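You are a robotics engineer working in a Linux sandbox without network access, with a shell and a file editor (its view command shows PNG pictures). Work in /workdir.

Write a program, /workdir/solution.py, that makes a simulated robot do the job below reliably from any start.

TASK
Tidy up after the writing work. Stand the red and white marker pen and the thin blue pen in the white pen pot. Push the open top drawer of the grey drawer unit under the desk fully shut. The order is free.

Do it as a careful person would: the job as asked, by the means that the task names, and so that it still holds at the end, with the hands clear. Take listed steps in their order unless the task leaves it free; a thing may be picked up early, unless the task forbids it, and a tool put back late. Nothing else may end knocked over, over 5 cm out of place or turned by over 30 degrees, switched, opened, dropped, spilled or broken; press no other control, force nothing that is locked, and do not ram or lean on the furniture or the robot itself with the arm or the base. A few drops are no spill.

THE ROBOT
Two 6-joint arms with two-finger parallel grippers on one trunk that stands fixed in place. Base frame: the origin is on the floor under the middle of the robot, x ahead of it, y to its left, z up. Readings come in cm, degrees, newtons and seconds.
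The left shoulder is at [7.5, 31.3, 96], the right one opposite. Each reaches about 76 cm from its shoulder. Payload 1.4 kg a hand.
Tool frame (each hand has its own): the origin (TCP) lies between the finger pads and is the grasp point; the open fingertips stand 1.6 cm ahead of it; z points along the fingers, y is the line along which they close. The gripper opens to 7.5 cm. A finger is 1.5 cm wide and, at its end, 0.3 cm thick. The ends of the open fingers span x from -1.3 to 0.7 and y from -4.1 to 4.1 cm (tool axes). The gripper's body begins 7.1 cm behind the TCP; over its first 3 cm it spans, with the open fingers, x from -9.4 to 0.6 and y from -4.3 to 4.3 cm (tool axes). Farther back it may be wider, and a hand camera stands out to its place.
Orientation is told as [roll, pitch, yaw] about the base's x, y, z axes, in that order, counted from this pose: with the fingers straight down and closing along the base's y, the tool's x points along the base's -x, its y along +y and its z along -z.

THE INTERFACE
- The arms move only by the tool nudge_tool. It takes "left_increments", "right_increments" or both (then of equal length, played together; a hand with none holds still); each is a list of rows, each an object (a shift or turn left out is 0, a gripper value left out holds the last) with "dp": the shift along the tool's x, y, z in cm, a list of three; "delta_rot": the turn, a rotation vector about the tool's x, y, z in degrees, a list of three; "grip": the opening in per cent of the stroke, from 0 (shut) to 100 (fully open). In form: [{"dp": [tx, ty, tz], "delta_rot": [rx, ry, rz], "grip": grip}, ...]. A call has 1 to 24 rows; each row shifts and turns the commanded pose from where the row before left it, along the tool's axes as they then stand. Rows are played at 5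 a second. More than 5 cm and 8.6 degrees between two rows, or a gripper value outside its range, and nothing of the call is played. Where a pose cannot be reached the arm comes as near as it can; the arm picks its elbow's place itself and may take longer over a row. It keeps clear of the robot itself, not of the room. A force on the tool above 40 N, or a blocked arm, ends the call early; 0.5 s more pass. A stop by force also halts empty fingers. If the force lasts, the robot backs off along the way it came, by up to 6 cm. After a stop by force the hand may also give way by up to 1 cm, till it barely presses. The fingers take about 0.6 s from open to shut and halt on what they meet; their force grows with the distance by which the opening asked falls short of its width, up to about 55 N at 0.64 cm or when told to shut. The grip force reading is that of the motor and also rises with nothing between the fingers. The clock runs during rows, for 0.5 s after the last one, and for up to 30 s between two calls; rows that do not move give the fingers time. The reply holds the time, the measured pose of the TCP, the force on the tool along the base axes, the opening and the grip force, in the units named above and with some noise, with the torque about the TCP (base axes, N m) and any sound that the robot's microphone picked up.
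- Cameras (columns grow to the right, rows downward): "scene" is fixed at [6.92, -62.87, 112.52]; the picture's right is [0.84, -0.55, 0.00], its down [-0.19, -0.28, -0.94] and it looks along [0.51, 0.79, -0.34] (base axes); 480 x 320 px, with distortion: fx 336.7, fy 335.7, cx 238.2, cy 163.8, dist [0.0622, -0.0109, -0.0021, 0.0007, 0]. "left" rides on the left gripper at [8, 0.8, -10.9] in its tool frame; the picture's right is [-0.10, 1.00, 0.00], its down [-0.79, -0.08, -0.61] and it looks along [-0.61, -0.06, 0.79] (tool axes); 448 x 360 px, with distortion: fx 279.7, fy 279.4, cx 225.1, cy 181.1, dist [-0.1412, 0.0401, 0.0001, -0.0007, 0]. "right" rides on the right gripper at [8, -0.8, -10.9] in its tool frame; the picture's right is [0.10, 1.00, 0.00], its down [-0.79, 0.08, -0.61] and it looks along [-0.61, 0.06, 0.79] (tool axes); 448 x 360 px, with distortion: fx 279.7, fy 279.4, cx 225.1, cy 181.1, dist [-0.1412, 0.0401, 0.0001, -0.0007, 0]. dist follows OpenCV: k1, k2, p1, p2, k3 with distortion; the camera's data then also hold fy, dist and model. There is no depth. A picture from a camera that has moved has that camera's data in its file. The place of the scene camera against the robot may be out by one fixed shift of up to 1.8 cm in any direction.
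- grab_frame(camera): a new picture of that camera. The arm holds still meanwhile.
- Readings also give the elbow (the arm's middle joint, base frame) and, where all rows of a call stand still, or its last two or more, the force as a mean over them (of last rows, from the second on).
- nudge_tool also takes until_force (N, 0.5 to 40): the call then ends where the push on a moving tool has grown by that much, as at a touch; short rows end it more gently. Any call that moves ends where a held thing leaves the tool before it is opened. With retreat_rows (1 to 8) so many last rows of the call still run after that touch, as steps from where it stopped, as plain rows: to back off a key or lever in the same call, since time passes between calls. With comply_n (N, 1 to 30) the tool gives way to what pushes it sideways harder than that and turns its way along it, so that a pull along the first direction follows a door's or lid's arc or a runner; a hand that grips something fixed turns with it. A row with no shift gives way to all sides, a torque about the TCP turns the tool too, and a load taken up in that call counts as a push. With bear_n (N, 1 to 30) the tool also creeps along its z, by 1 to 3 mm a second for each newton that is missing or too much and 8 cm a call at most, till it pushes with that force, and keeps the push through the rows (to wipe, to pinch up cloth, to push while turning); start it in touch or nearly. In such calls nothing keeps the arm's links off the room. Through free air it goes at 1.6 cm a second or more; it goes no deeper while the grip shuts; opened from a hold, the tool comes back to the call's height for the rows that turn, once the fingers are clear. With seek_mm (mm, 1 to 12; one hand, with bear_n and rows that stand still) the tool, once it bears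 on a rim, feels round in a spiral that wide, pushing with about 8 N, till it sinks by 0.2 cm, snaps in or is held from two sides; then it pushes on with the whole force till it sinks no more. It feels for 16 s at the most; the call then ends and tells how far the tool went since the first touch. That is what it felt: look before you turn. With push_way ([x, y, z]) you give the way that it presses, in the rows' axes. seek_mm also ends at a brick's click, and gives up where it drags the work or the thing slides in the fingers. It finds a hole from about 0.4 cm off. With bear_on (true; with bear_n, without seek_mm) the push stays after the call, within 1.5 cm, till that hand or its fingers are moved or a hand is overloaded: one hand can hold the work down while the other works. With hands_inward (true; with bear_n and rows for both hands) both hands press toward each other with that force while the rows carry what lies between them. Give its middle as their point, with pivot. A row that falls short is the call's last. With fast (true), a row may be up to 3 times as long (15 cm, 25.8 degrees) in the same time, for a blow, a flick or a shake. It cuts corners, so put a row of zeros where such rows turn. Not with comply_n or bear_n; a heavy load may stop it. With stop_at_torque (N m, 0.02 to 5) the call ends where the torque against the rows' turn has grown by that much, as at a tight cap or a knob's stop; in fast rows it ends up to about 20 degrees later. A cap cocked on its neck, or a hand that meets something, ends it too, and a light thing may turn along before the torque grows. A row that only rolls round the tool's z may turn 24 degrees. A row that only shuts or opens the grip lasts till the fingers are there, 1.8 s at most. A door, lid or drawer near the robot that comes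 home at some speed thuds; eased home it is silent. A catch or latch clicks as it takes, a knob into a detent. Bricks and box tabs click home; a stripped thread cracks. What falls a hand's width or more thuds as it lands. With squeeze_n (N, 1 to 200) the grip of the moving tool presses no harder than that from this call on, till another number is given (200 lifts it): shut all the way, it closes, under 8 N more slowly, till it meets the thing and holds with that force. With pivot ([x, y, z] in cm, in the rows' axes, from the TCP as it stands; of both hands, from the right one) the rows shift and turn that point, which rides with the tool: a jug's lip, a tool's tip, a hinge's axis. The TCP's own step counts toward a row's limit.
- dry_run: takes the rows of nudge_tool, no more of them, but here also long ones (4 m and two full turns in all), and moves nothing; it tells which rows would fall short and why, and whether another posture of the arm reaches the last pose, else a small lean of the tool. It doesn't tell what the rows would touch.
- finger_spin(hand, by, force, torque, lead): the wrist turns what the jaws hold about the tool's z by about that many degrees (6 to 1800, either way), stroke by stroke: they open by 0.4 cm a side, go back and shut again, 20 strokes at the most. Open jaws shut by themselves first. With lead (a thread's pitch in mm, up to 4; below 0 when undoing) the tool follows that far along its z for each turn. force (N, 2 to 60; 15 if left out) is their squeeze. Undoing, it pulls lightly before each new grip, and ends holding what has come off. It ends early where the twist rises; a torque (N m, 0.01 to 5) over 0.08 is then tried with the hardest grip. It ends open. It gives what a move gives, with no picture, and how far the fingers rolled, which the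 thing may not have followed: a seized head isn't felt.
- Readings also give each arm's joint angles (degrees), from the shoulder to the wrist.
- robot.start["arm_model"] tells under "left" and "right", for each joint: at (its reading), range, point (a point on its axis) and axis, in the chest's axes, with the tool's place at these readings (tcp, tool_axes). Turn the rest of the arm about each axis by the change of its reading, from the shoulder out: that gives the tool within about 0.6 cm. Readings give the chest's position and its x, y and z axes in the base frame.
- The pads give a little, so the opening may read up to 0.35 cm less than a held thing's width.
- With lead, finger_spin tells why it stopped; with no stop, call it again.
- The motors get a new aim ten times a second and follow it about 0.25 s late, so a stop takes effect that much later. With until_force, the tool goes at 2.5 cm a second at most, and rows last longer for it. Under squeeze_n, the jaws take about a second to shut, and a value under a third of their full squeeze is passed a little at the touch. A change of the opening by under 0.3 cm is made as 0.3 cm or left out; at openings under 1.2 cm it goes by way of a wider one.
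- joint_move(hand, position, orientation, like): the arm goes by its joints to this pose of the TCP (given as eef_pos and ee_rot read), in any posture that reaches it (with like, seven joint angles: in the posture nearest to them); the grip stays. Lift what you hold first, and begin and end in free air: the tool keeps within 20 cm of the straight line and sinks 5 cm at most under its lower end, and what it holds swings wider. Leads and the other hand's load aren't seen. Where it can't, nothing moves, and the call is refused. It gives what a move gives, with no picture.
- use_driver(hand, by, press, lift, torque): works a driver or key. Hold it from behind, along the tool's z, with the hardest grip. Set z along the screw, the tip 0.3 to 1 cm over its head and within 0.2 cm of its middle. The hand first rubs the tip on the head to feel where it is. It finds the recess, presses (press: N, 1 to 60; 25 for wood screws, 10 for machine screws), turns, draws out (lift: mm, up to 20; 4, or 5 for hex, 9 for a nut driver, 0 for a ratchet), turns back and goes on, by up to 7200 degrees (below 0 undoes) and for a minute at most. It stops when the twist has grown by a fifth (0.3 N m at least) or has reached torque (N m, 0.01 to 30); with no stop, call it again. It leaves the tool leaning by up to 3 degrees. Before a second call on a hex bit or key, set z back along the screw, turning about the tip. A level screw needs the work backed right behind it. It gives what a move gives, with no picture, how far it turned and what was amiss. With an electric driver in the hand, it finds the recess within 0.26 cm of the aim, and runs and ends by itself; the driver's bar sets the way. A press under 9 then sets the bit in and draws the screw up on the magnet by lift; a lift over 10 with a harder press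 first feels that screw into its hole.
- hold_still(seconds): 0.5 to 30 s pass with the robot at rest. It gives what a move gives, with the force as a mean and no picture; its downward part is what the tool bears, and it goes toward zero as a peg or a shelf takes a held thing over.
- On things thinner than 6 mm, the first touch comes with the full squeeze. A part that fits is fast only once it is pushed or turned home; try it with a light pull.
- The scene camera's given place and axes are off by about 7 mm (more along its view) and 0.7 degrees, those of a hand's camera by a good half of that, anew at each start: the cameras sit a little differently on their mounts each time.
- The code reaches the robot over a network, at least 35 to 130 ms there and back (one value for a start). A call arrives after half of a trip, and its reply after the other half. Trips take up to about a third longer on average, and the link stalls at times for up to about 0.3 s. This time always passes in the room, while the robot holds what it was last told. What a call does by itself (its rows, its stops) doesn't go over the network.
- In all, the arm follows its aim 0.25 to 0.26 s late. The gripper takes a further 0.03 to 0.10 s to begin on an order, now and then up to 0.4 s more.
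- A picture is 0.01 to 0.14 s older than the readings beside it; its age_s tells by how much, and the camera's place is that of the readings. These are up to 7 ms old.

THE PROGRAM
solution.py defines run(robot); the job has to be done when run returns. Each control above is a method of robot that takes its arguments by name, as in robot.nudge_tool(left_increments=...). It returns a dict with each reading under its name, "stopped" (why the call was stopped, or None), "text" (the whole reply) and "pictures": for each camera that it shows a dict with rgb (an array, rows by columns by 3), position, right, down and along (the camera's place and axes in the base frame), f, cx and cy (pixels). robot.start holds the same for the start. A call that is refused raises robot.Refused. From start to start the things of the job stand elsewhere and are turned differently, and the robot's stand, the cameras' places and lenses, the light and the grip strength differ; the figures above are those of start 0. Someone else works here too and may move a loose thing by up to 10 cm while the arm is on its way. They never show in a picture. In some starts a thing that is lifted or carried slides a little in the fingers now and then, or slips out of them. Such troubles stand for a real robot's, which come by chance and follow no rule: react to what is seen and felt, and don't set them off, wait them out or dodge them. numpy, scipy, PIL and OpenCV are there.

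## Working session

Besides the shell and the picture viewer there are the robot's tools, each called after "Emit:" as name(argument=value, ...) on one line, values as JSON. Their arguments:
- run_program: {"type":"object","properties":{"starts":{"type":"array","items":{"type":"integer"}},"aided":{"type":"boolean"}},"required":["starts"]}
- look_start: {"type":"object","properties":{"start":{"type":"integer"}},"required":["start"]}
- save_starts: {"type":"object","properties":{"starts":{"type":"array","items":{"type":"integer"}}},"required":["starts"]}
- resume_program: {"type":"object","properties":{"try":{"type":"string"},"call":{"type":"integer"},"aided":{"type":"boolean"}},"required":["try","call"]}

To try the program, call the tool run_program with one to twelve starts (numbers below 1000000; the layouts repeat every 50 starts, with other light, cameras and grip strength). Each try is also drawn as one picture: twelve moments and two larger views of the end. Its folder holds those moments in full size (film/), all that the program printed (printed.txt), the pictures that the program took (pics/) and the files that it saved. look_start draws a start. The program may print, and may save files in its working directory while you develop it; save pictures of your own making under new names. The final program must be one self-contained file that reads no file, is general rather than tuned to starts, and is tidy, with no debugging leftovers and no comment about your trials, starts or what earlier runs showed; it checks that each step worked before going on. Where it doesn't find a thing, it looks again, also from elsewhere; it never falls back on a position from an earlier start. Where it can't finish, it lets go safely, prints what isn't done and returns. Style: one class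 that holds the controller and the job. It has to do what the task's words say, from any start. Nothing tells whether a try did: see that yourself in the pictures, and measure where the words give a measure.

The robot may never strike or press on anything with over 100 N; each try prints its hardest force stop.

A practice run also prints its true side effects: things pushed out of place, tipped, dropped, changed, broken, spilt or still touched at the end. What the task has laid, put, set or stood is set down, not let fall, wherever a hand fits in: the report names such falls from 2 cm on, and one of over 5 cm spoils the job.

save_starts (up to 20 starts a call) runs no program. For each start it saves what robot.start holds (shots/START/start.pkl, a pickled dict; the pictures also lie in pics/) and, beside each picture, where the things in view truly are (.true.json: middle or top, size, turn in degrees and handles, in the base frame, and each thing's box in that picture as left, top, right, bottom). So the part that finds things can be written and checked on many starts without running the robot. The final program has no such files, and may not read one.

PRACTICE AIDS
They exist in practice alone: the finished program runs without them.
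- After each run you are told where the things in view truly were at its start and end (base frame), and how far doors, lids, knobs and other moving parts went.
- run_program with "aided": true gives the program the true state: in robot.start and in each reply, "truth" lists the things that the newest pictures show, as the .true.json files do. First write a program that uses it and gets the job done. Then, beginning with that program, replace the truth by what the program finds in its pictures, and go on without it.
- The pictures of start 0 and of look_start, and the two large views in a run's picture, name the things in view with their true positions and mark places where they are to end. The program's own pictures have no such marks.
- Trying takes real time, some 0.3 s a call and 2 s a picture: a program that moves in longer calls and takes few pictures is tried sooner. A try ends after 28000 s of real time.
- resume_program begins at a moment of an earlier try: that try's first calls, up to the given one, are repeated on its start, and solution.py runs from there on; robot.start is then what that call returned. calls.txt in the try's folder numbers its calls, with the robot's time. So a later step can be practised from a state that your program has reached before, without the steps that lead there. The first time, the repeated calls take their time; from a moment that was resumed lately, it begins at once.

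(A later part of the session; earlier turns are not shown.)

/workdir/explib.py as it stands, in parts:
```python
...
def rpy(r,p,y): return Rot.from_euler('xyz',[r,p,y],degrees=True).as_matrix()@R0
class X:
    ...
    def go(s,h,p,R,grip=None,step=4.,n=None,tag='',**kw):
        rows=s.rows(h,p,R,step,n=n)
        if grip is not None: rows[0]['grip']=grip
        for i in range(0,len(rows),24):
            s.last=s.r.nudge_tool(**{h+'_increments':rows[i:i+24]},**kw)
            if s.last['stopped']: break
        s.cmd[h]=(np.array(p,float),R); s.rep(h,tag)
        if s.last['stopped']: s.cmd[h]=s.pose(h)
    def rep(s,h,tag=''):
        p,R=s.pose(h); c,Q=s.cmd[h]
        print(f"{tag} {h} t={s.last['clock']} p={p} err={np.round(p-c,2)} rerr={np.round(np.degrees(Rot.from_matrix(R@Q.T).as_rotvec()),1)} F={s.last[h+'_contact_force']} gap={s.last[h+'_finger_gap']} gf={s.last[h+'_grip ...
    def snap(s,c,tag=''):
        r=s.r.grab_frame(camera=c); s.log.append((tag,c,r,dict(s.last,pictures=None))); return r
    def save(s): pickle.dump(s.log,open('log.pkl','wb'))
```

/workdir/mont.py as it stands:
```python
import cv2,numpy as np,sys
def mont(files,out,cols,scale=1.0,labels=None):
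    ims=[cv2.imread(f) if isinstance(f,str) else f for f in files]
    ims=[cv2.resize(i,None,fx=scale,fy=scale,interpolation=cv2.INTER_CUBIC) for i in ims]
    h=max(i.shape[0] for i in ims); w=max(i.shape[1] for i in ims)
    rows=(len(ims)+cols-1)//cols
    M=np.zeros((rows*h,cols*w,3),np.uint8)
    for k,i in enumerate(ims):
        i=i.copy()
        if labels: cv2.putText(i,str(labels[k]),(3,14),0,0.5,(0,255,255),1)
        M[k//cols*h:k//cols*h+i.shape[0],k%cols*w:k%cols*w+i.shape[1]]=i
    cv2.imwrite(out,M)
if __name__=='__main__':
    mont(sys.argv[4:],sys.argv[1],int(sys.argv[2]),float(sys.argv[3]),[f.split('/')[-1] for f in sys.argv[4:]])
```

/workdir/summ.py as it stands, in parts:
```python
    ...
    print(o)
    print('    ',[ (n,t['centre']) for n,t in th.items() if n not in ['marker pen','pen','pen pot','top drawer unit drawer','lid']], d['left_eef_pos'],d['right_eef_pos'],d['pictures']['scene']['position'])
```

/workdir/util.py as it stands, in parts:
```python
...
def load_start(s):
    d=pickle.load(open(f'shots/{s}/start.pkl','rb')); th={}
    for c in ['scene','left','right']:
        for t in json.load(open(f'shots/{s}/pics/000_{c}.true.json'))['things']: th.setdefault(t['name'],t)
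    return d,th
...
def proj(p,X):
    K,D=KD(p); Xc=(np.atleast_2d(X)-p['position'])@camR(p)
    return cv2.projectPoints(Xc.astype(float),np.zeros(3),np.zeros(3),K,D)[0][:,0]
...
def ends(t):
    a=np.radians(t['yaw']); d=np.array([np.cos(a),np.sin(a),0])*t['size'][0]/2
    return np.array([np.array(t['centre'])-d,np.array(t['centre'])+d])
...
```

View /workdir/v/a.png

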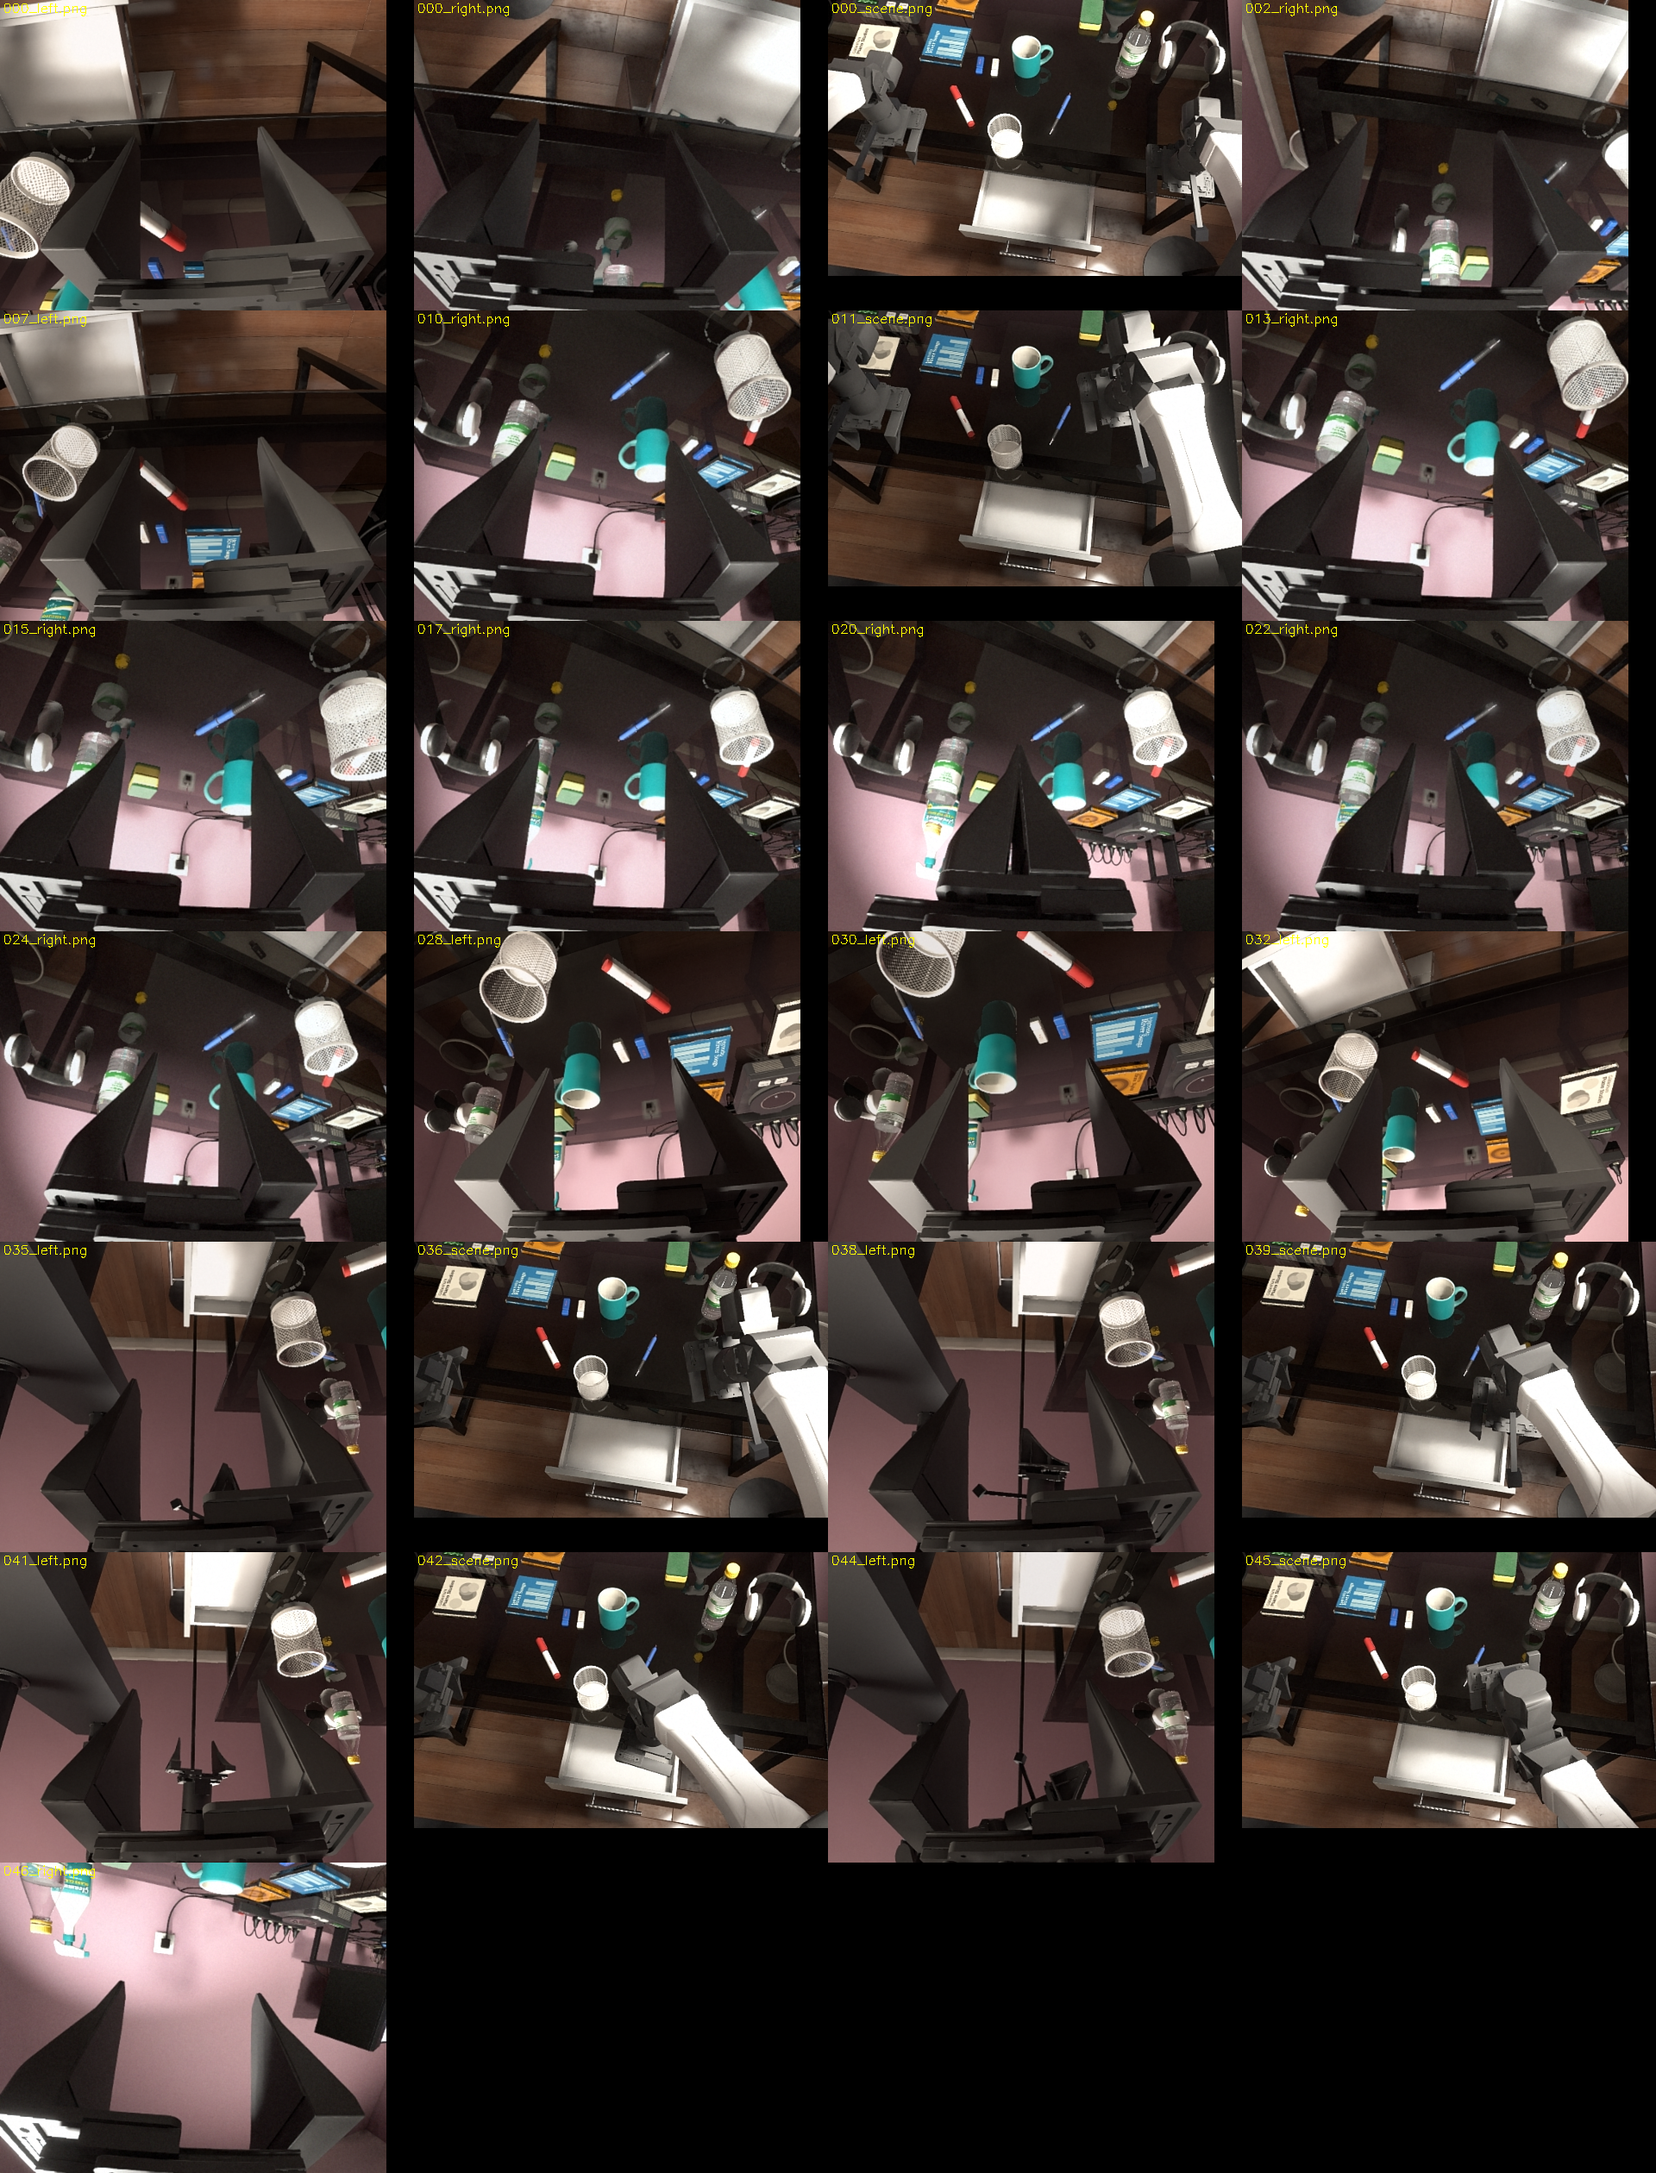

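```bash
cd /workdir; cat > t1.py <<'E'
from util import *; from mont import *; from explib import rpy
L=pickle.load(open('runs/003_start5/log.pkl','rb'))
print([(i,l[1]) for i,l in enumerate(L)])
def side(p,pos,R,plane,off,res=0.05):
    # picture resampled on a plane of the tool frame
    a=np.arange(-16,14,res); z=np.arange(-30,4,res); A,Z=np.meshgrid(a,z)
    P=np.c_[A.ravel(),np.full(A.size,off),Z.ravel()] if plane=='xz' else np.c_[np.full(A.size,off),A.ravel(),Z.ravel()]
    uv=proj(p,pos+P@R.T).reshape(*A.shape,2).astype(np.float32)
    im=cv2.remap(p['rgb'],uv[...,0],uv[...,1],cv2.INTER_CUBIC)[...,::-1]
    im=(255*(im/255.)**.55).astype(np.uint8).copy()
    for v in range(-14,14,2):
        cv2.line(im,(int((v+16)/res),0),(int((v+16)/res),im.shape[0]),(0,120,0) if v else (0,255,255),1); cv2.putText(im,str(v),(int((v+16)/res),12),0,.35,(0,255,255))
    for v in range(-28,4,2):
        cv2.line(im,(0,int((v+30)/res)),(im.shape[1],int((v+30)/res)),(0,120,0) if v else (0,255,255),1); cv2.putText(im,str(v),(0,int((v+30)/res)),0,.35,(0,255,255))
    return im
ims=[]
for i,pl,off in [(15,'xz',0),(17,'yz',-4),(19,'xz',0)]:
    tag,c,r,last=L[i]; p=r['pictures'][c]
    ims.append(side(p,np.array(last['right_eef_pos']),rpy(*last['right_ee_rot']),pl,off))
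mont(ims,'v/a.png',3,1)
E
python3 t1.py
```

```text
[(0, 'right'), (1, 'left'), (2, 'right'), (3, 'scene'), (4, 'right'), (5, 'right'), (6, 'right'), (7, 'right'), (8, 'right'), (9, 'right'), (10, 'left'), (11, 'left'), (12, 'left'), (13, 'left'), (14, 'scene'), (15, 'left'), (16, 'scene'), (17, 'left'), (18, 'scene'), (19, 'left'), (20, 'scene'), (21, 'right')]
```

View /workdir/v/a.png

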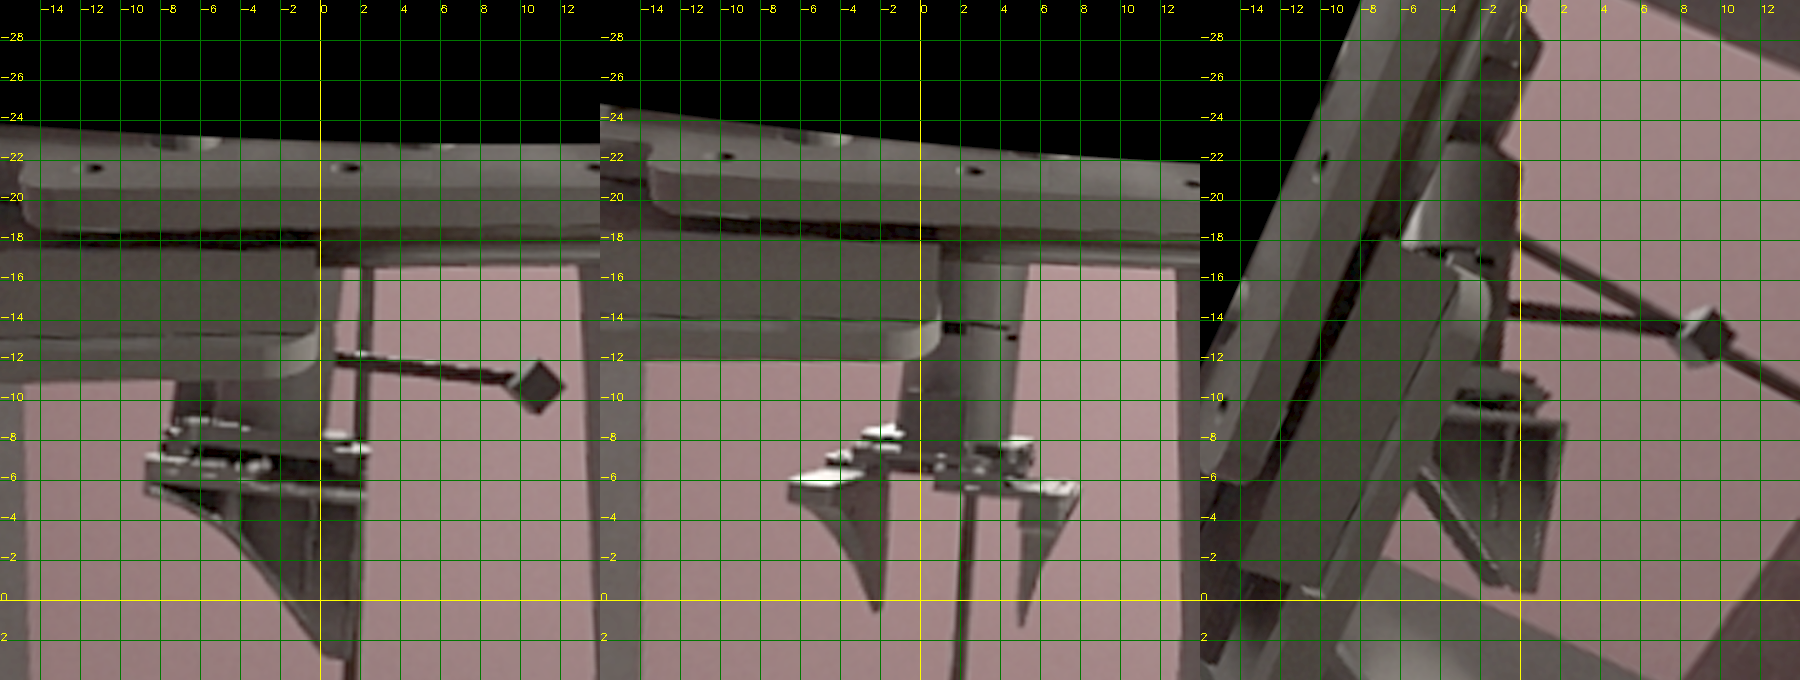

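```bash
cd /workdir; cat > kin.py <<'E'
import numpy as np
from scipy.spatial.transform import Rotation as Rot
L1,L2,L3,BEND=26.4,25.23,7.4,np.radians(13.76)
OFF=np.array([4.42,0,16.62])
def ik(h,p,R):
    b=np.array([6,30 if h=='left' else -30,96.])
    W=p-R@OFF-b; az=np.arctan2(W[...,1],W[...,0]); o=np.zeros_like(az)
    er=np.stack([np.cos(az),np.sin(az),o],-1); et=np.stack([-np.sin(az),np.cos(az),o],-1)
    z=R[...,2]; s=np.arcsin(np.clip((z*et).sum(-1),-1,1)); phi=np.arctan2((z*er).sum(-1),z[...,2])%(2*np.pi)
    r=np.hypot(W[...,0],W[...,1])-2-L3*np.sin(phi); hh=W[...,2]-L3*np.cos(phi)
    D=np.hypot(r,hh); e=np.arccos(np.clip((D*D-L1*L1-L2*L2)/(2*L1*L2),-1,1))
    q1=np.arctan2(r,hh)-np.arctan2(L2*np.sin(e),L1+L2*np.cos(e)); q3=e+BEND; q4=phi-q1-q3
    xr=er*np.cos(phi)[...,None]; xr[...,2]=-np.sin(phi)
    q7=np.arctan2((np.cross(xr,R[...,0])*z).sum(-1),(xr*R[...,0]).sum(-1))
    return np.degrees(np.stack([az,q1,q3,q4,s,q7],-1)),D
def ok(q,D): return (D<50.9)&(abs(q[...,3])<84)&(abs(q[...,4])<80)&(abs(q[...,5])<112)
E
cat > t2.py <<'E'
from util import *; from kin import *; from explib import rpy
L=pickle.load(open('runs/003_start5/log.pkl','rb'))
for i in [2,5,13,17,21]:
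    l=L[i][3]
    for h in ['left','right']:
        print(h,np.round(ik(h,np.array(l[h+'_eef_pos']),rpy(*l[h+'_ee_rot']))[0],1),l[h+'_joint angles'])
for s in range(40):
    d,th=load_start(s); o=f'{s:2d} '
    for n in ['marker pen','pen']:
        E=ends(th[n]); res=[]
        for h in ['left','right']:
          for k in (0,1):
            dd=E[1-k]-E[k]; dd/=np.linalg.norm(dd); g=E[k]+2.3*dd; g[2]=77.6
            for side in (1,-1):
                base=np.c_[side*dd,np.cross([0,0,-1],side*dd),[0,0,-1]]
                A,G=np.meshgrid(np.arange(-10,31,5) if side==1 else np.arange(-10,41,5),np.arange(-40,41,2.5)); A=A.ravel();G=G.ravel()
                R=base@Rot.from_euler('XY',np.c_[G,side*A],degrees=True).as_matrix()
                m=ok(*ik(h,g,R))&ok(*ik(h,g+[0,0,5],R))
                if m.any():
                    j=np.argmin(np.where(m,abs(G)-A*.01,99)); res.append((abs(G[j]),h[0],'A' if side==1 else 'B',A[j]))
        res.sort(); bA=[r for r in res if r[2]=='A'][:1]; bB=[r for r in res if r[2]=='B'][:1]
        o+=f'{n[:3]}: '+' '.join(f'{r[2]}{r[1]} g{r[0]:4.1f} a{r[3]:3d}' for r in bA+bB).ljust(34)+'|'
    print(o)
E
python3 t2.py
```

```text
left [ 0.2 25.8 67.9 86.   0.1  0.3] [-0.2, 25.8, 0.0, 68.0, 86.0, 90.1, -0.3]
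right [19.2 41.7 34.3 83.8 -1.3  3.7] [19.2, 41.7, 0.0, 34.3, 83.8, 91.4, 3.7]
left [ 0.2 25.9 67.9 86.1  0.1  0.3] [-0.2, 25.8, 0.0, 68.0, 86.0, 90.1, -0.3]
right [20.  27.4 80.9 41.2 -2.2  4.4] [20.0, 27.4, 0.0, 80.9, 41.2, 92.3, 4.4]
left [  6.7   1.7  91.8  87.5 -29.6  92. ] [-6.8, 1.7, 0.0, 91.8, 87.5, 60.4, -92.0]
right [16.2 17.4 74.  68.6 -0.4  1. ] [16.2, 17.3, 0.0, 74.0, 68.6, 90.4, 1.0]
left [  6.8   1.7  91.8  87.6 -29.6  92.2] [-6.8, 1.7, 0.0, 91.7, 87.6, 60.4, -92.2]
right [ 36.2  22.1  83.4  74.8  -0.1 -43.3] [36.2, 22.1, 0.0, 83.4, 74.8, 90.1, -43.3]
left [  6.8   1.7  91.7  87.6 -29.6  92.2] [-6.9, 1.7, 0.0, 91.7, 87.6, 60.4, -92.2]
right [ 28.2   2.1 120.3  -7.7  -7.1   3.4] [28.2, 2.1, 0.0, 120.4, -7.8, 97.1, 3.4]
 0 mar: Al g 0.0 a -5 Bl g 0.0 a 40       |pen: Br g 0.0 a 40                     |
 1 mar: Al g 0.0 a 15 Bl g 0.0 a 40       |pen: Al g35.0 a 30 Br g 0.0 a 40       |
 2 mar: Al g10.0 a 20 Bl g10.0 a 40       |pen: Ar g 7.5 a 30 Br g 7.5 a 40       |
 3 mar: Al g 2.5 a-10 Bl g 0.0 a 40       |pen: Ar g 0.0 a-10 Br g 0.0 a 10       |
 4 mar: Al g 0.0 a  0 Bl g 0.0 a  5       |pen: Al g35.0 a 30 Br g 0.0 a 40       |
 5 mar: Al g32.5 a-10 Bl g 0.0 a 40       |pen: Bl g 0.0 a 40                     |
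 6 mar: Al g 0.0 a 30 Bl g 0.0 a 30       |pen: Al g20.0 a 30 Br g 0.0 a 40       |
 7 mar: Bl g 0.0 a 40                     |pen: Br g 0.0 a 40                     |
 8 mar: Al g 0.0 a -5 Bl g 0.0 a 40       |pen: Ar g 0.0 a  5 Bl g 0.0 a 40       |
 9 mar: Al g 0.0 a  5 Bl g 0.0 a 40       |pen: Ar g 0.0 a 30 Br g 0.0 a -5       |
10 mar: Bl g 0.0 a 40                     |pen: Ar g 0.0 a-10 Br g 0.0 a 40       |
11 mar: Al g 0.0 a 10 Bl g 0.0 a 40       |pen: Ar g17.5 a-10 Bl g 0.0 a 40       |
12 mar: Al g12.5 a-10 Bl g 0.0 a 40       |pen: Bl g 0.0 a 40                     |
13 mar: Al g10.0 a 25 Bl g10.0 a 40       |pen: Ar g 0.0 a 30 Bl g 0.0 a 40       |
14 mar: Al g 0.0 a 15 Bl g 0.0 a 40       |pen: Ar g 0.0 a 30 Bl g 0.0 a 40       |
15 mar: Al g 7.5 a 30 Bl g 7.5 a 40       |pen: Br g 2.5 a 40                     |
16 mar: Al g32.5 a-10 Bl g 0.0 a 40       |pen: Al g40.0 a 30 Br g 0.0 a 40       |
17 mar: Bl g 0.0 a 40                     |pen: Ar g10.0 a 30 Bl g 0.0 a 40       |
18 mar: Al g 0.0 a 30 Bl g 0.0 a 40       |pen: Bl g 0.0 a 40                     |
19 mar: Al g 0.0 a -5 Bl g 0.0 a 40       |pen: Al g32.5 a 25 Br g 0.0 a 40       |
20 mar: Bl g 0.0 a 40                     |pen: Al g27.5 a-10 Br g 0.0 a 40       |
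21 mar: Al g 0.0 a 25 Bl g 0.0 a 25       |pen: Ar g12.5 a-10 Br g 0.0 a 40       |
22 mar: Al g 0.0 a 30 Bl g 0.0 a 40       |pen: Al g 0.0 a -5 Bl g 0.0 a 40       |
23 mar: Al g 7.5 a-10 Bl g 0.0 a 40       |pen: Ar g 7.5 a 30 Br g 7.5 a 40       |
24 mar: Al g22.5 a 10 Bl g22.5 a 40       |pen: Ar g12.5 a 30 Br g12.5 a 40       |
25 mar: Al g 0.0 a 30 Bl g 0.0 a 40       |pen: Ar g 0.0 a 30 Br g 0.0 a-10       |
26 mar: Al g 0.0 a-10 Bl g 0.0 a 40       |pen: Al g27.5 a 30 Br g 0.0 a 40       |
27 mar: Al g 0.0 a -5 Bl g 0.0 a 40       |pen: Br g 0.0 a 40                     |
28 mar: Al g 0.0 a -5 Bl g 0.0 a 40       |pen: Ar g 0.0 a-10 Br g 0.0 a  0       |
29 mar: Al g 0.0 a 30 Bl g 0.0 a 40       |pen: Ar g 0.0 a-10 Br g 0.0 a 40       |
30 mar: Bl g 0.0 a 40                     |pen: Br g 0.0 a 40                     |
31 mar: Al g20.0 a 25 Bl g20.0 a 40       |pen: Ar g22.5 a 15 Br g22.5 a 40       |
32 mar: Al g 0.0 a  0 Bl g 0.0 a 20       |pen: Ar g35.0 a  5 Br g35.0 a 35       |
33 mar: Bl g 0.0 a 40                     |pen: Ar g 0.0 a 30 Bl g 0.0 a 40       |
34 mar: Al g 0.0 a-10 Bl g 0.0 a 40       |pen: Ar g 0.0 a  0 Br g 0.0 a 20       |
35 mar: Al g15.0 a 30 Bl g12.5 a 40       |pen: Br g 0.0 a 40                     |
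36 mar: Al g15.0 a 30 Bl g12.5 a 40       |pen: Br g 0.0 a 40                     |
37 mar: Al g 0.0 a 20 Bl g 0.0 a 40       |pen: Ar g17.5 a-10 Br g 0.0 a 40       |
38 mar: Bl g 0.0 a 40                     |pen: Al g 0.0 a 30 Bl g 0.0 a 40       |
39 mar: Al g 0.0 a 10 Bl g 0.0 a 25       |pen: Ar g15.0 a-10 Br g 0.0 a 40       |
```

```bash
cd /workdir; cat > t3.py <<'E'
from kin import *
for side,al in [(-1,20),(-1,30),(-1,40),(-1,45),(1,-10),(1,0),(1,15),(1,30)]:
    a=np.radians(al); dt=np.array([side*np.cos(a),0,np.sin(a)]); F=np.c_[np.cross([0,1,0],dt),[0,1,0],dt]
    o=f'side {side} a {al}: '
    for rad in [40,45,50,55,60,63,66,70,74]:
        B,P,T=[v.ravel() for v in np.meshgrid(np.arange(0,36,2.5),np.arange(0,360,15),np.arange(0,360,5))]
        lean=Rot.from_rotvec(np.c_[np.cos(np.radians(P)),np.sin(np.radians(P)),0*P]*np.radians(B)[:,None])
        Q=(lean*Rot.from_euler('z',T,degrees=True)).as_matrix()@np.diag([-1.,1,-1]); R=Q@F.T; D=Q[:,:,2]
        mid=np.array([6+rad,-30,81.]); tip=mid+D*(4.7/-D[:,2])[:,None]; p=tip-11.3*D+np.array([0,0,0])-R@np.array([0,0,1.])
        m=ok(*ik('right',p,R))&ok(*ik('right',p-12*D,R))
        if m.any():
            j=np.argmin(np.where(m,B,99)); o+=f'{rad}:{B[j]:4.1f}({(m&(B==B[j])).sum():3d}) '
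        else: o+=f'{rad}: --       '
    print(o)
E
python3 t3.py
```

```text
side -1 a 20: 40: 0.0(144) 45: 0.0(144) 50: 0.0( 96) 55: 0.0( 48) 60: 2.5(  8) 63:12.5(  2) 66:25.0(  4) 70: --       74: --       
side -1 a 30: 40: 0.0(240) 45: 0.0(192) 50: 0.0(144) 55: 0.0( 48) 60: 5.0(  4) 63:10.0(  4) 66:20.0(  4) 70:35.0(  2) 74: --       
side -1 a 40: 40: 0.0(240) 45: 0.0(240) 50: 0.0(144) 55: 0.0( 96) 60: 7.5(  6) 63:12.5(  6) 66:20.0(  6) 70:32.5(  6) 74: --       
side -1 a 45: 40: 0.0(240) 45: 0.0(240) 50: 0.0(144) 55: 0.0( 48) 60: 5.0(  4) 63:12.5(  4) 66:20.0(  6) 70:30.0(  2) 74: --       
side 1 a -10: 40:12.5( 18) 45:10.0( 12) 50: 7.5(  6) 55: 5.0( 24) 60: 2.5(144) 63: 0.0(600) 66: 0.0(552) 70: 0.0(456) 74: 0.0(312) 
side 1 a 0: 40: 2.5( 40) 45: 0.0( 96) 50: 0.0(288) 55: 0.0(600) 60: 0.0(600) 63: 0.0(600) 66: 0.0(600) 70: 0.0(456) 74: 0.0(312) 
side 1 a 15: 40: 0.0(696) 45: 0.0(696) 50: 0.0(696) 55: 0.0(648) 60: 0.0(600) 63: 0.0(552) 66: 0.0(456) 70: 0.0(312) 74: 2.5( 71) 
side 1 a 30: 40: 0.0(744) 45: 0.0(696) 50: 0.0(696) 55: 0.0(600) 60: 0.0(504) 63: 0.0(408) 66: 0.0(264) 70: 2.5(  9) 74:10.0( 37) 
```

```bash
cd /workdir; cat >> kin.py <<'E'
def fk(h,q):
    az,q1,q3,q4,s,q7=np.radians(np.moveaxis(np.asarray(q,float),-1,0)); o=np.zeros_like(az)
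    er=np.stack([np.cos(az),np.sin(az),o],-1); et=np.stack([-np.sin(az),np.cos(az),o],-1); up=np.array([0,0,1.])
    def v(a): return er*np.sin(a)[...,None]+up*np.cos(a)[...,None]
    phi=q1+q3+q4; u=v(phi); xr=v(phi+np.pi/2)
    W=np.array([6,30 if h=='left' else -30,96.])+2*er+L1*v(q1)+L2*v(q1+q3-BEND)+L3*u
    z=u*np.cos(s)[...,None]+et*np.sin(s)[...,None]
    x=xr*np.cos(q7)[...,None]+np.cross(z,xr)*np.sin(q7)[...,None]
    R=np.stack([x,np.cross(z,x),z],-1); return W+R@OFF,R
E
cat > e2lib.py <<'E'
def jgo(x,h,q,tag=''):
    q0=ik(h,*x.cmd[h])[0]; n=int(np.ceil(max(abs(q-q0).max()/4.,1)))
    while True:
        P,R=fk(h,q0+(q-q0)*np.linspace(0,1,n+1)[:,None]); P[0],R[0]=x.cmd[h]
        dp=np.einsum('nji,nj->ni',R[:-1],np.diff(P,axis=0)); dr=Rot.from_matrix(R[:-1].transpose(0,2,1)@R[1:]).as_rotvec(degrees=True)
        if np.linalg.norm(dp,axis=1).max()<4.5 and np.linalg.norm(dr,axis=1).max()<8: break
        n+=1
    rows=[{'dp':a.tolist(),'delta_rot':b.tolist()} for a,b in zip(dp,dr)]
    for i in range(0,n,24): x.last=x.r.nudge_tool(**{h+'_increments':rows[i:i+24]})
    x.cmd[h]=(P[-1],R[-1]); x.rep(h,tag)
E
cat > e2.py <<'E'
def run(robot):
    x=X(robot); rng=np.random.default_rng(0)
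    for h,sg in (('right',-1),('left',1)):
        home=ik(h,np.array([36,30.*sg,99]),rpy(0,-10,0))[0]; jgo(x,h,home); x.snap(h); prev=home; k=0
        while k<26:
            q=np.array([-sg*rng.uniform(0,45),rng.uniform(-10,55),rng.uniform(30,120),rng.uniform(10,82),rng.uniform(-45,45),rng.uniform(-100,100)])
            P,R=fk(h,prev+(q-prev)*np.linspace(0,1,12)[:,None])
            low=np.min([(P+R@np.array(v))[:,2] for v in ([0,0,2],[9,0,-12],[-9,5,-7],[-9,-5,-7])])
            p,Q=P[-1],R[-1]; c=p+Q@[8,0,-10.9]; a=Q@[-.35,0,.94]
            if low<91 or P[:,0].max()>58 or p[2]>108 or a[2]>-.4 or (P[:,1]*sg).min()<-8: continue
            t=c+a*(76-c[2])/a[2]
            if np.hypot(t[0]-68,t[1]-8)>14: continue
            jgo(x,h,q,str(k)); x.snap(h); prev=q; k+=1
        jgo(x,h,home)
    x.snap('scene')
    for p,R in (([50,-28,84],rpy(0,0,0)),([60,-24,84],rpy(0,-40,8))):
        jgo(x,'right',ik('right',np.array(p)+[0,0,6.],R)[0]); x.go('right',p,R,grip=40,step=2)
        for z in np.arange(79.5,75.8,-.4): x.go('right',[p[0],p[1],z],R,tag=f'z{z:.1f}')
        x.go('right',p,R,step=2); x.go('right',[p[0],p[1],80],R,step=1)
        x.go('right',[p[0],p[1],75.5],R,step=.4,until_force=5,tag='uf'); print(x.last['text'].split('clock')[0])
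        x.go('right',*x.cmd['right'],tag='still'); x.go('right',np.array(p)+[0,0,6.],R,step=2)
    x.save()
E
cat explib.py kin.py e2lib.py e2.py > solution.py; python3 -c "
from kin import *
q=np.array([10,20,70,50,20,60.]);print(ik('left',*fk('left',q)))"
```

```text
(array([10., 20., 70., 50., 20., 60.]), np.float64(45.53905752639742))
```

Emit:
run_program(starts=[5,13], aided=true)

```text
start 5: the program ran to its end; ended at 274 s after 154 calls; force stops 0; side effects: none; picture: runs/004_start5/film.png
truly, at the start (base frame, cm): marker pen middle [61.7, 22.4, 76.9], turned 36.0 degrees; pen pot middle [52.2, 8.0, 80.9], turned -166.0 degrees; pen middle [63.6, -4.8, 76.5], turned 163.0 degrees; top drawer unit drawer middle [51.3, -1.0, 50.3], slid to 28.0 (shut 0.0, open 45.5); bench video light middle [36.0, -64.6, 99.7], turned -36.0 degrees; memory stick cap middle [73.9, 20.3, 76.5], turned -85.0 degrees; memory stick cap middle [73.9, 15.8, 76.5], turned -85.0 degrees; memory stick middle [76.2, 20.5, 76.5], turned -85.0 degrees; memory stick middle [76.2, 16.0, 76.5], turned -85.0 degrees; water bottle middle [81.0, -22.0, 86.6], turned -90.0 degrees; lid middle [81.0, -22.0, 97.0], turned -90.0 degrees; cd case middle [82.0, 32.0, 76.5], turned -91.0 degrees; cd case lid middle [82.7, 32.0, 76.9], turned to -0.0 degrees (shut 0.0, open 175.0)
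truly, at the end (base frame, cm): marker pen middle [61.7, 22.4, 76.9], turned 36.0 degrees; pen pot middle [52.2, 8.0, 80.9], turned -166.0 degrees; pen middle [63.6, -4.8, 76.5], turned 163.0 degrees; top drawer unit drawer middle [51.3, -1.0, 50.3], slid to 28.0 (shut 0.0, open 45.5); water bottle middle [81.0, -22.0, 86.6], turned -90.0 degrees; lid middle [81.0, -22.0, 97.0], turned -90.0 degrees; headphones middle [90.0, -39.0, 79.7], turned -90.0 degrees; mug middle [78.0, 5.0, 80.7], turned -70.0 degrees; sponge middle [99.0, -10.0, 77.6]; memory stick cap middle [73.9, 15.8, 76.5], turned -85.0 degrees; memory stick cap middle [73.9, 20.3, 76.5], turned -85.0 degrees
truly, parts that move: top drawer unit drawer slides from 0 (shut) to 455 (open) mm: 280 at the start, 280 to 280 on the way, 280 at the end; cd case lid turns from 0 (shut) to 175 (open) degrees: -0 at the start, -0 to -0 on the way, -0 at the end
3.98  79.68] err=[0.47 0.02 0.98] rerr=[ 0.2 -0.7 -0.2] F=[-0.9, -0.3, 1.5] gap=3.04 gf=0.0 q=[6.0, 46.4, 0.0, 89.6, 3.3, 88.6, -1.3] stop=None pics=[]
z78.3 right t=261.5 p=[ 60.4  -24.    79.28] err=[0.4  0.   0.98] rerr=[ 0.2 -0.7 -0.2] F=[-2.1, 0.5, 3.9] gap=3.04 gf=0.2 q=[6.0, 46.8, 0.0, 90.0, 2.6, 88.6, -1.3] stop=None pics=[]
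z77.9 right t=262.3 p=[ 60.45 -24.    78.84] err=[0.45 0.   0.94] rerr=[ 0.2 -0.7 -0.2] F=[0.4, -0.9, 2.5] gap=3.04 gf=0.1 q=[6.0, 47.4, 0.0, 90.0, 1.9, 88.6, -1.3] stop=None pics=[]
z77.5 right t=263.2 p=[ 60.47 -23.99  78.46] err=[0.47 0.01 0.96] rerr=[ 0.2 -0.7 -0.2] F=[0.5, 0.0, 1.2] gap=3.04 gf=0.1 q=[6.0, 47.9, 0.0, 90.0, 1.5, 88.6, -1.3] stop=None pics=[]
z77.1 right t=264.0 p=[ 60.5  -23.96  78.07] err=[0.5  0.04 0.97] rerr=[ 0.2 -0.7 -0.2] F=[0.4, 0.5, 2.3] gap=3.04 gf=0.1 q=[6.0, 48.5, 0.0, 90.0, 0.9, 88.6, -1.3] stop=None pics=[]
z76.7 right t=264.8 p=[ 60.48 -23.93  77.63] err=[0.48 0.07 0.93] rerr=[ 0.2 -0.6 -0.1] F=[0.1, -1.1, 1.9] gap=3.04 gf=0.1 q=[6.1, 49.0, 0.0, 90.0, 0.4, 88.6, -1.3] stop=None pics=[]
z76.3 right t=265.6 p=[ 60.45 -23.91  77.4 ] err=[0.45 0.09 1.1 ] rerr=[ 0.3 -0.8 -0.1] F=[-0.1, -1.1, 2.0] gap=3.04 gf=0.0 q=[6.1, 49.3, 0.0, 90.3, -0.3, 88.6, -1.3] stop=None pics=[]
z75.9 right t=266.4 p=[ 60.46 -23.89  77.1 ] err=[0.46 0.11 1.2 ] rerr=[ 0.2 -0.7 -0.1] F=[-2.2, -0.8, 4.5] gap=3.04 gf=0.0 q=[6.1, 49.7, 0.0, 90.3, -0.7, 88.7, -1.3] stop=None pics=[]
 right t=268.0 p=[ 59.99 -24.08  83.34] err=[-0.01 -0.08 -0.66] rerr=[ 0.1  0.8 -0.1] F=[0.5, 0.3, -3.1] gap=3.04 gf=0.0 q=[5.9, 42.2, 0.0, 86.9, 11.7, 88.6, -1.4] stop=None pics=[]
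 right t=269.4 p=[ 60.38 -23.93  81.05] err=[0.38 0.07 1.05] rerr=[ 0.2 -0.6 -0.1] F=[0.1, 0.1, 2.0] gap=3.04 gf=0.0 q=[6.0, 44.7, 0.0, 89.0, 5.7, 88.6, -1.3] stop=None pics=[]
uf right t=271.4 p=[ 60.23 -23.95  78.72] err=[0.23 0.05 3.22] rerr=[ 0.2 -0.2 -0.1] F=[6.0, -0.1, -2.6] gap=3.04 gf=0.0 q=[6.1, 47.4, 0.0, 90.0, 2.5, 88.7, -1.3] stop=stopped in row 7 (right hand): the force on the tool changed by as much as was asked; the commanded pose now lies on the row's line, as far along as the tool got pics=[]

still right t=272.2 p=[ 60.08 -23.93  78.62] err=[-0.15  0.02 -0.1 ] rerr=[-0.1  0.5  0.1] F=[0.0, 0.3, -1.9] gap=3.04 gf=0.0 q=[6.1, 47.4, 0.0, 89.9, 2.9, 88.6, -1.4] stop=None pics=[]
 right t=274.1 p=[ 59.79 -23.94  89.36] err=[-0.21  0.06 -0.64] rerr=[0.1 0.7 0.2] F=[-1.5, -1.0, -3.4] gap=3.04 gf=0.1 q=[6.1, 37.1, 0.0, 81.1, 22.5, 88.6, -1.4] stop=None pics=[]

start 13: the program ran to its end; ended at 279 s after 154 calls; force stops 0; side effects: none; picture: runs/004_start13/film.png
truly, at the start (base frame, cm): marker pen middle [60.3, 7.4, 76.9], turned -95.0 degrees; pen pot middle [48.9, 7.1, 80.9], turned 24.0 degrees; pen middle [51.2, -5.6, 76.5], turned 133.0 degrees; top drawer unit drawer middle [51.3, -1.0, 50.3], slid to 28.0 (shut 0.0, open 45.5); bench video light middle [36.0, -64.6, 99.7], turned -36.0 degrees; memory stick cap middle [73.9, 20.3, 76.5], turned -85.0 degrees; memory stick cap middle [73.9, 15.8, 76.5], turned -85.0 degrees; memory stick middle [76.2, 20.5, 76.5], turned -85.0 degrees; memory stick middle [76.2, 16.0, 76.5], turned -85.0 degrees; water bottle middle [81.0, -22.0, 86.6], turned -90.0 degrees; cd case middle [82.0, 32.0, 76.5], turned -91.0 degrees; cd case lid middle [82.7, 32.0, 76.9], turned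 to -0.0 degrees (shut 0.0, open 175.0)
truly, at the end (base frame, cm): marker pen middle [60.3, 7.4, 76.9], turned -95.0 degrees; pen pot middle [48.9, 7.1, 80.9], turned 24.0 degrees; pen middle [51.2, -5.6, 76.5], turned 133.0 degrees; top drawer unit drawer middle [51.3, -1.0, 50.3], slid to 28.0 (shut 0.0, open 45.5); water bottle middle [81.0, -22.0, 86.6], turned -90.0 degrees; lid middle [81.0, -22.0, 97.0], turned -90.0 degrees; headphones middle [90.0, -39.0, 79.7], turned -90.0 degrees; mug middle [78.0, 5.0, 80.7], turned -70.0 degrees; sponge middle [99.0, -10.0, 77.6]; memory stick cap middle [73.9, 15.8, 76.5], turned -85.0 degrees; memory stick cap middle [73.9, 20.3, 76.5], turned -85.0 degrees
truly, parts that move: top drawer unit drawer slides from 0 (shut) to 455 (open) mm: 280 at the start, 280 to 280 on the way, 280 at the end; cd case lid turns from 0 (shut) to 175 (open) degrees: -0 at the start, -0 to -0 on the way, -0 at the end
79.31] err=[-0.09 -0.01  0.61] rerr=[ 0.1 -0.2 -0.2] F=[-1.7, 0.2, 1.9] gap=3.02 gf=0.1 q=[6.1, 46.0, 0.0, 91.0, 2.8, 88.9, -1.2] stop=None pics=[]
z78.3 right t=265.9 p=[ 59.94 -23.97  78.94] err=[-0.06  0.03  0.64] rerr=[ 0.1 -0.2 -0.2] F=[-1.4, 0.1, 1.9] gap=3.02 gf=0.2 q=[6.1, 46.6, 0.0, 91.0, 2.3, 88.9, -1.2] stop=None pics=[]
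z77.9 right t=266.8 p=[ 59.98 -23.95  78.56] err=[-0.02  0.05  0.66] rerr=[ 0.  -0.2 -0.3] F=[1.0, 0.0, 0.9] gap=3.02 gf=0.0 q=[6.1, 47.1, 0.0, 91.0, 1.7, 88.9, -1.2] stop=None pics=[]
z77.5 right t=267.6 p=[ 60.11 -23.98  78.22] err=[0.11 0.02 0.72] rerr=[ 0.1 -0.4 -0.3] F=[-1.7, 0.2, 2.0] gap=3.02 gf=0.0 q=[6.1, 47.7, 0.0, 91.0, 1.0, 88.9, -1.2] stop=None pics=[]
z77.1 right t=268.5 p=[ 60.28 -23.92  78.15] err=[0.28 0.08 1.05] rerr=[ 0.1 -0.8 -0.3] F=[-3.9, -0.5, 4.4] gap=3.02 gf=0.3 q=[6.2, 47.8, 0.0, 91.0, 0.3, 89.0, -1.2] stop=None pics=[]
z76.7 right t=269.3 p=[ 60.26 -23.98  78.15] err=[0.26 0.02 1.45] rerr=[ 0.1 -0.9 -0.3] F=[-3.8, 0.1, 5.5] gap=3.02 gf=0.0 q=[6.1, 47.9, 0.0, 91.0, 0.3, 88.9, -1.2] stop=None pics=[]
z76.3 right t=270.2 p=[ 60.28 -24.01  78.12] err=[ 0.28 -0.01  1.82] rerr=[ 0.1 -0.9 -0.3] F=[-2.0, 0.1, 6.9] gap=3.02 gf=0.0 q=[6.1, 47.9, 0.0, 91.0, 0.1, 88.9, -1.2] stop=None pics=[]
z75.9 right t=271.0 p=[ 60.29 -23.97  78.09] err=[0.29 0.03 2.19] rerr=[ 0.1 -0.9 -0.3] F=[-7.1, -0.4, 8.8] gap=3.02 gf=0.1 q=[6.1, 48.0, 0.0, 91.0, 0.1, 88.9, -1.2] stop=None pics=[]
 right t=272.6 p=[ 59.55 -24.04  83.22] err=[-0.45 -0.04 -0.78] rerr=[-0.   0.9 -0.2] F=[-0.7, -0.4, -2.1] gap=3.02 gf=0.0 q=[6.1, 41.5, 0.0, 88.4, 11.0, 88.9, -1.2] stop=None pics=[]
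 right t=274.1 p=[ 60.13 -23.94  80.9 ] err=[0.13 0.06 0.9 ] rerr=[ 0.1 -0.4 -0.2] F=[-0.7, 0.1, 1.0] gap=3.02 gf=0.0 q=[6.2, 44.4, 0.0, 89.8, 5.4, 88.9, -1.3] stop=None pics=[]
uf right t=276.0 p=[ 59.98 -24.03  78.86] err=[-0.02 -0.03  3.36] rerr=[-0.1  0.5 -0.2] F=[-0.1, 0.2, -0.5] gap=3.02 gf=0.0 q=[6.1, 47.0, 0.0, 90.0, 3.5, 88.9, -1.3] stop=stopped in row 6 (right hand): the force on the tool changed by as much as was asked; the commanded pose now lies on the row's line, as far along as the tool got pics=[]

still right t=276.9 p=[ 59.98 -24.    78.86] err=[0.   0.03 0.  ] rerr=[0. 0. 0.] F=[2.9, 0.4, -0.1] gap=3.02 gf=0.1 q=[6.1, 47.0, 0.0, 90.0, 3.5, 88.9, -1.3] stop=None pics=[]
 right t=278.7 p=[ 59.79 -24.11  89.25] err=[-0.21 -0.11 -0.75] rerr=[0.  0.5 0.1] F=[-2.3, 0.8, -3.3] gap=3.02 gf=0.0 q=[6.0, 36.9, 0.0, 81.9, 21.7, 88.6, -1.6] stop=None pics=[]
```

```bash
cd /workdir; for s in 5 13; do grep -E '^(z|uf)' runs/004_start$s/printed.txt | head -11 | sed -E 's/ gap.*stop=/ /; s/pics.*//' | cut -c1-150; done; python3 -c "
import pickle,numpy as np
from mont import *
L=pickle.load(open('runs/004_start5/log.pkl','rb'))
mont([l[2]['pictures'][l[1]]['rgb'][...,::-1] for l in L[:54:3]],'v/a.png',6,.6)
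"
```

```text
z79.5 right t=239.2 p=[ 50.38 -28.06  80.14] err=[ 0.38 -0.06  0.64] rerr=[-0.1 -0.8 -0.1] F=[1.1, -1.2, 1.9] None 
z79.1 right t=240.1 p=[ 50.35 -28.06  79.69] err=[ 0.35 -0.06  0.59] rerr=[-0.1 -0.8 -0.1] F=[0.4, -0.3, 1.6] None 
z78.7 right t=240.9 p=[ 50.34 -28.04  79.38] err=[ 0.34 -0.04  0.68] rerr=[-0.1 -0.7 -0.1] F=[1.0, -1.0, 1.5] None 
z78.3 right t=241.7 p=[ 50.32 -28.06  78.99] err=[ 0.32 -0.06  0.69] rerr=[-0.1 -0.7 -0.1] F=[0.1, -0.7, 2.5] None 
z77.9 right t=242.5 p=[ 50.32 -28.06  78.73] err=[ 0.32 -0.06  0.83] rerr=[-0.1 -0.8 -0.1] F=[0.3, -0.1, 1.0] None 
z77.5 right t=243.3 p=[ 50.33 -28.06  78.29] err=[ 0.33 -0.06  0.79] rerr=[-0.1 -0.7 -0.1] F=[-0.4, -0.1, 2.4] None 
z77.1 right t=244.1 p=[ 50.23 -28.07  77.85] err=[ 0.23 -0.07  0.75] rerr=[-0.1 -0.7 -0.1] F=[-0.5, -0.2, 2.1] None 
z76.7 right t=244.9 p=[ 50.23 -28.06  77.64] err=[ 0.23 -0.06  0.94] rerr=[-0.1 -0.6 -0.1] F=[-2.2, 0.1, 2.0] None 
z76.3 right t=245.8 p=[ 50.23 -28.03  77.63] err=[ 0.23 -0.03  1.33] rerr=[-0.1 -0.6 -0.1] F=[-2.6, -0.9, 3.7] None 
z75.9 right t=246.6 p=[ 50.23 -28.04  77.61] err=[ 0.23 -0.04  1.71] rerr=[-0.1 -0.6 -0.1] F=[-5.5, -1.0, 5.0] None 
uf right t=250.8 p=[ 49.9  -28.16  80.18] err=[-0.1  -0.16  4.68] rerr=[-0.2  0.3 -0.2] F=[-4.9, -0.3, -0.5] stopped in row 3 (right hand): the force 
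z79.5 right t=243.0 p=[ 50.48 -28.03  80.28] err=[ 0.48 -0.03  0.78] rerr=[-0.1 -0.9 -0. ] F=[-0.9, -1.1, 1.9] None 
z79.1 right t=243.8 p=[ 50.44 -28.04  79.78] err=[ 0.44 -0.04  0.68] rerr=[-0.1 -0.7 -0. ] F=[0.4, -0.6, 1.3] None 
z78.7 right t=244.7 p=[ 50.46 -28.08  79.4 ] err=[ 0.46 -0.08  0.7 ] rerr=[-0.1 -0.8 -0.1] F=[-0.4, -0.8, 1.2] None 
z78.3 right t=245.5 p=[ 50.35 -28.08  79.01] err=[ 0.35 -0.08  0.71] rerr=[-0.1 -0.7 -0.1] F=[-3.1, 0.3, 0.8] None 
z77.9 right t=246.4 p=[ 50.37 -28.06  78.61] err=[ 0.37 -0.06  0.71] rerr=[-0.1 -0.7 -0.1] F=[-2.2, -0.1, 2.4] None 
z77.5 right t=247.3 p=[ 50.35 -28.07  78.11] err=[ 0.35 -0.07  0.61] rerr=[-0.1 -0.7 -0.1] F=[1.7, 0.5, 1.2] None 
z77.1 right t=248.1 p=[ 50.21 -28.11  77.74] err=[ 0.21 -0.11  0.64] rerr=[-0.2 -0.3 -0.1] F=[-3.0, 0.0, 1.7] None 
z76.7 right t=249.0 p=[ 50.39 -28.09  77.55] err=[ 0.39 -0.09  0.85] rerr=[-0.1 -0.8 -0.1] F=[0.6, 0.1, 1.9] None 
z76.3 right t=249.8 p=[ 50.4  -28.09  77.51] err=[ 0.4  -0.09  1.21] rerr=[-0.1 -0.8 -0.1] F=[-1.5, -0.1, 3.6] None 
z75.9 right t=250.7 p=[ 50.41 -28.08  77.51] err=[ 0.41 -0.08  1.61] rerr=[-0.1 -0.8 -0.1] F=[-0.9, 0.3, 4.6] None 
uf right t=255.0 p=[ 50.13 -28.12  80.14] err=[ 0.13 -0.12  4.64] rerr=[-0.2 -0.1 -0. ] F=[-1.8, 0.9, -1.2] stopped in row 3 (right hand): the force o
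```

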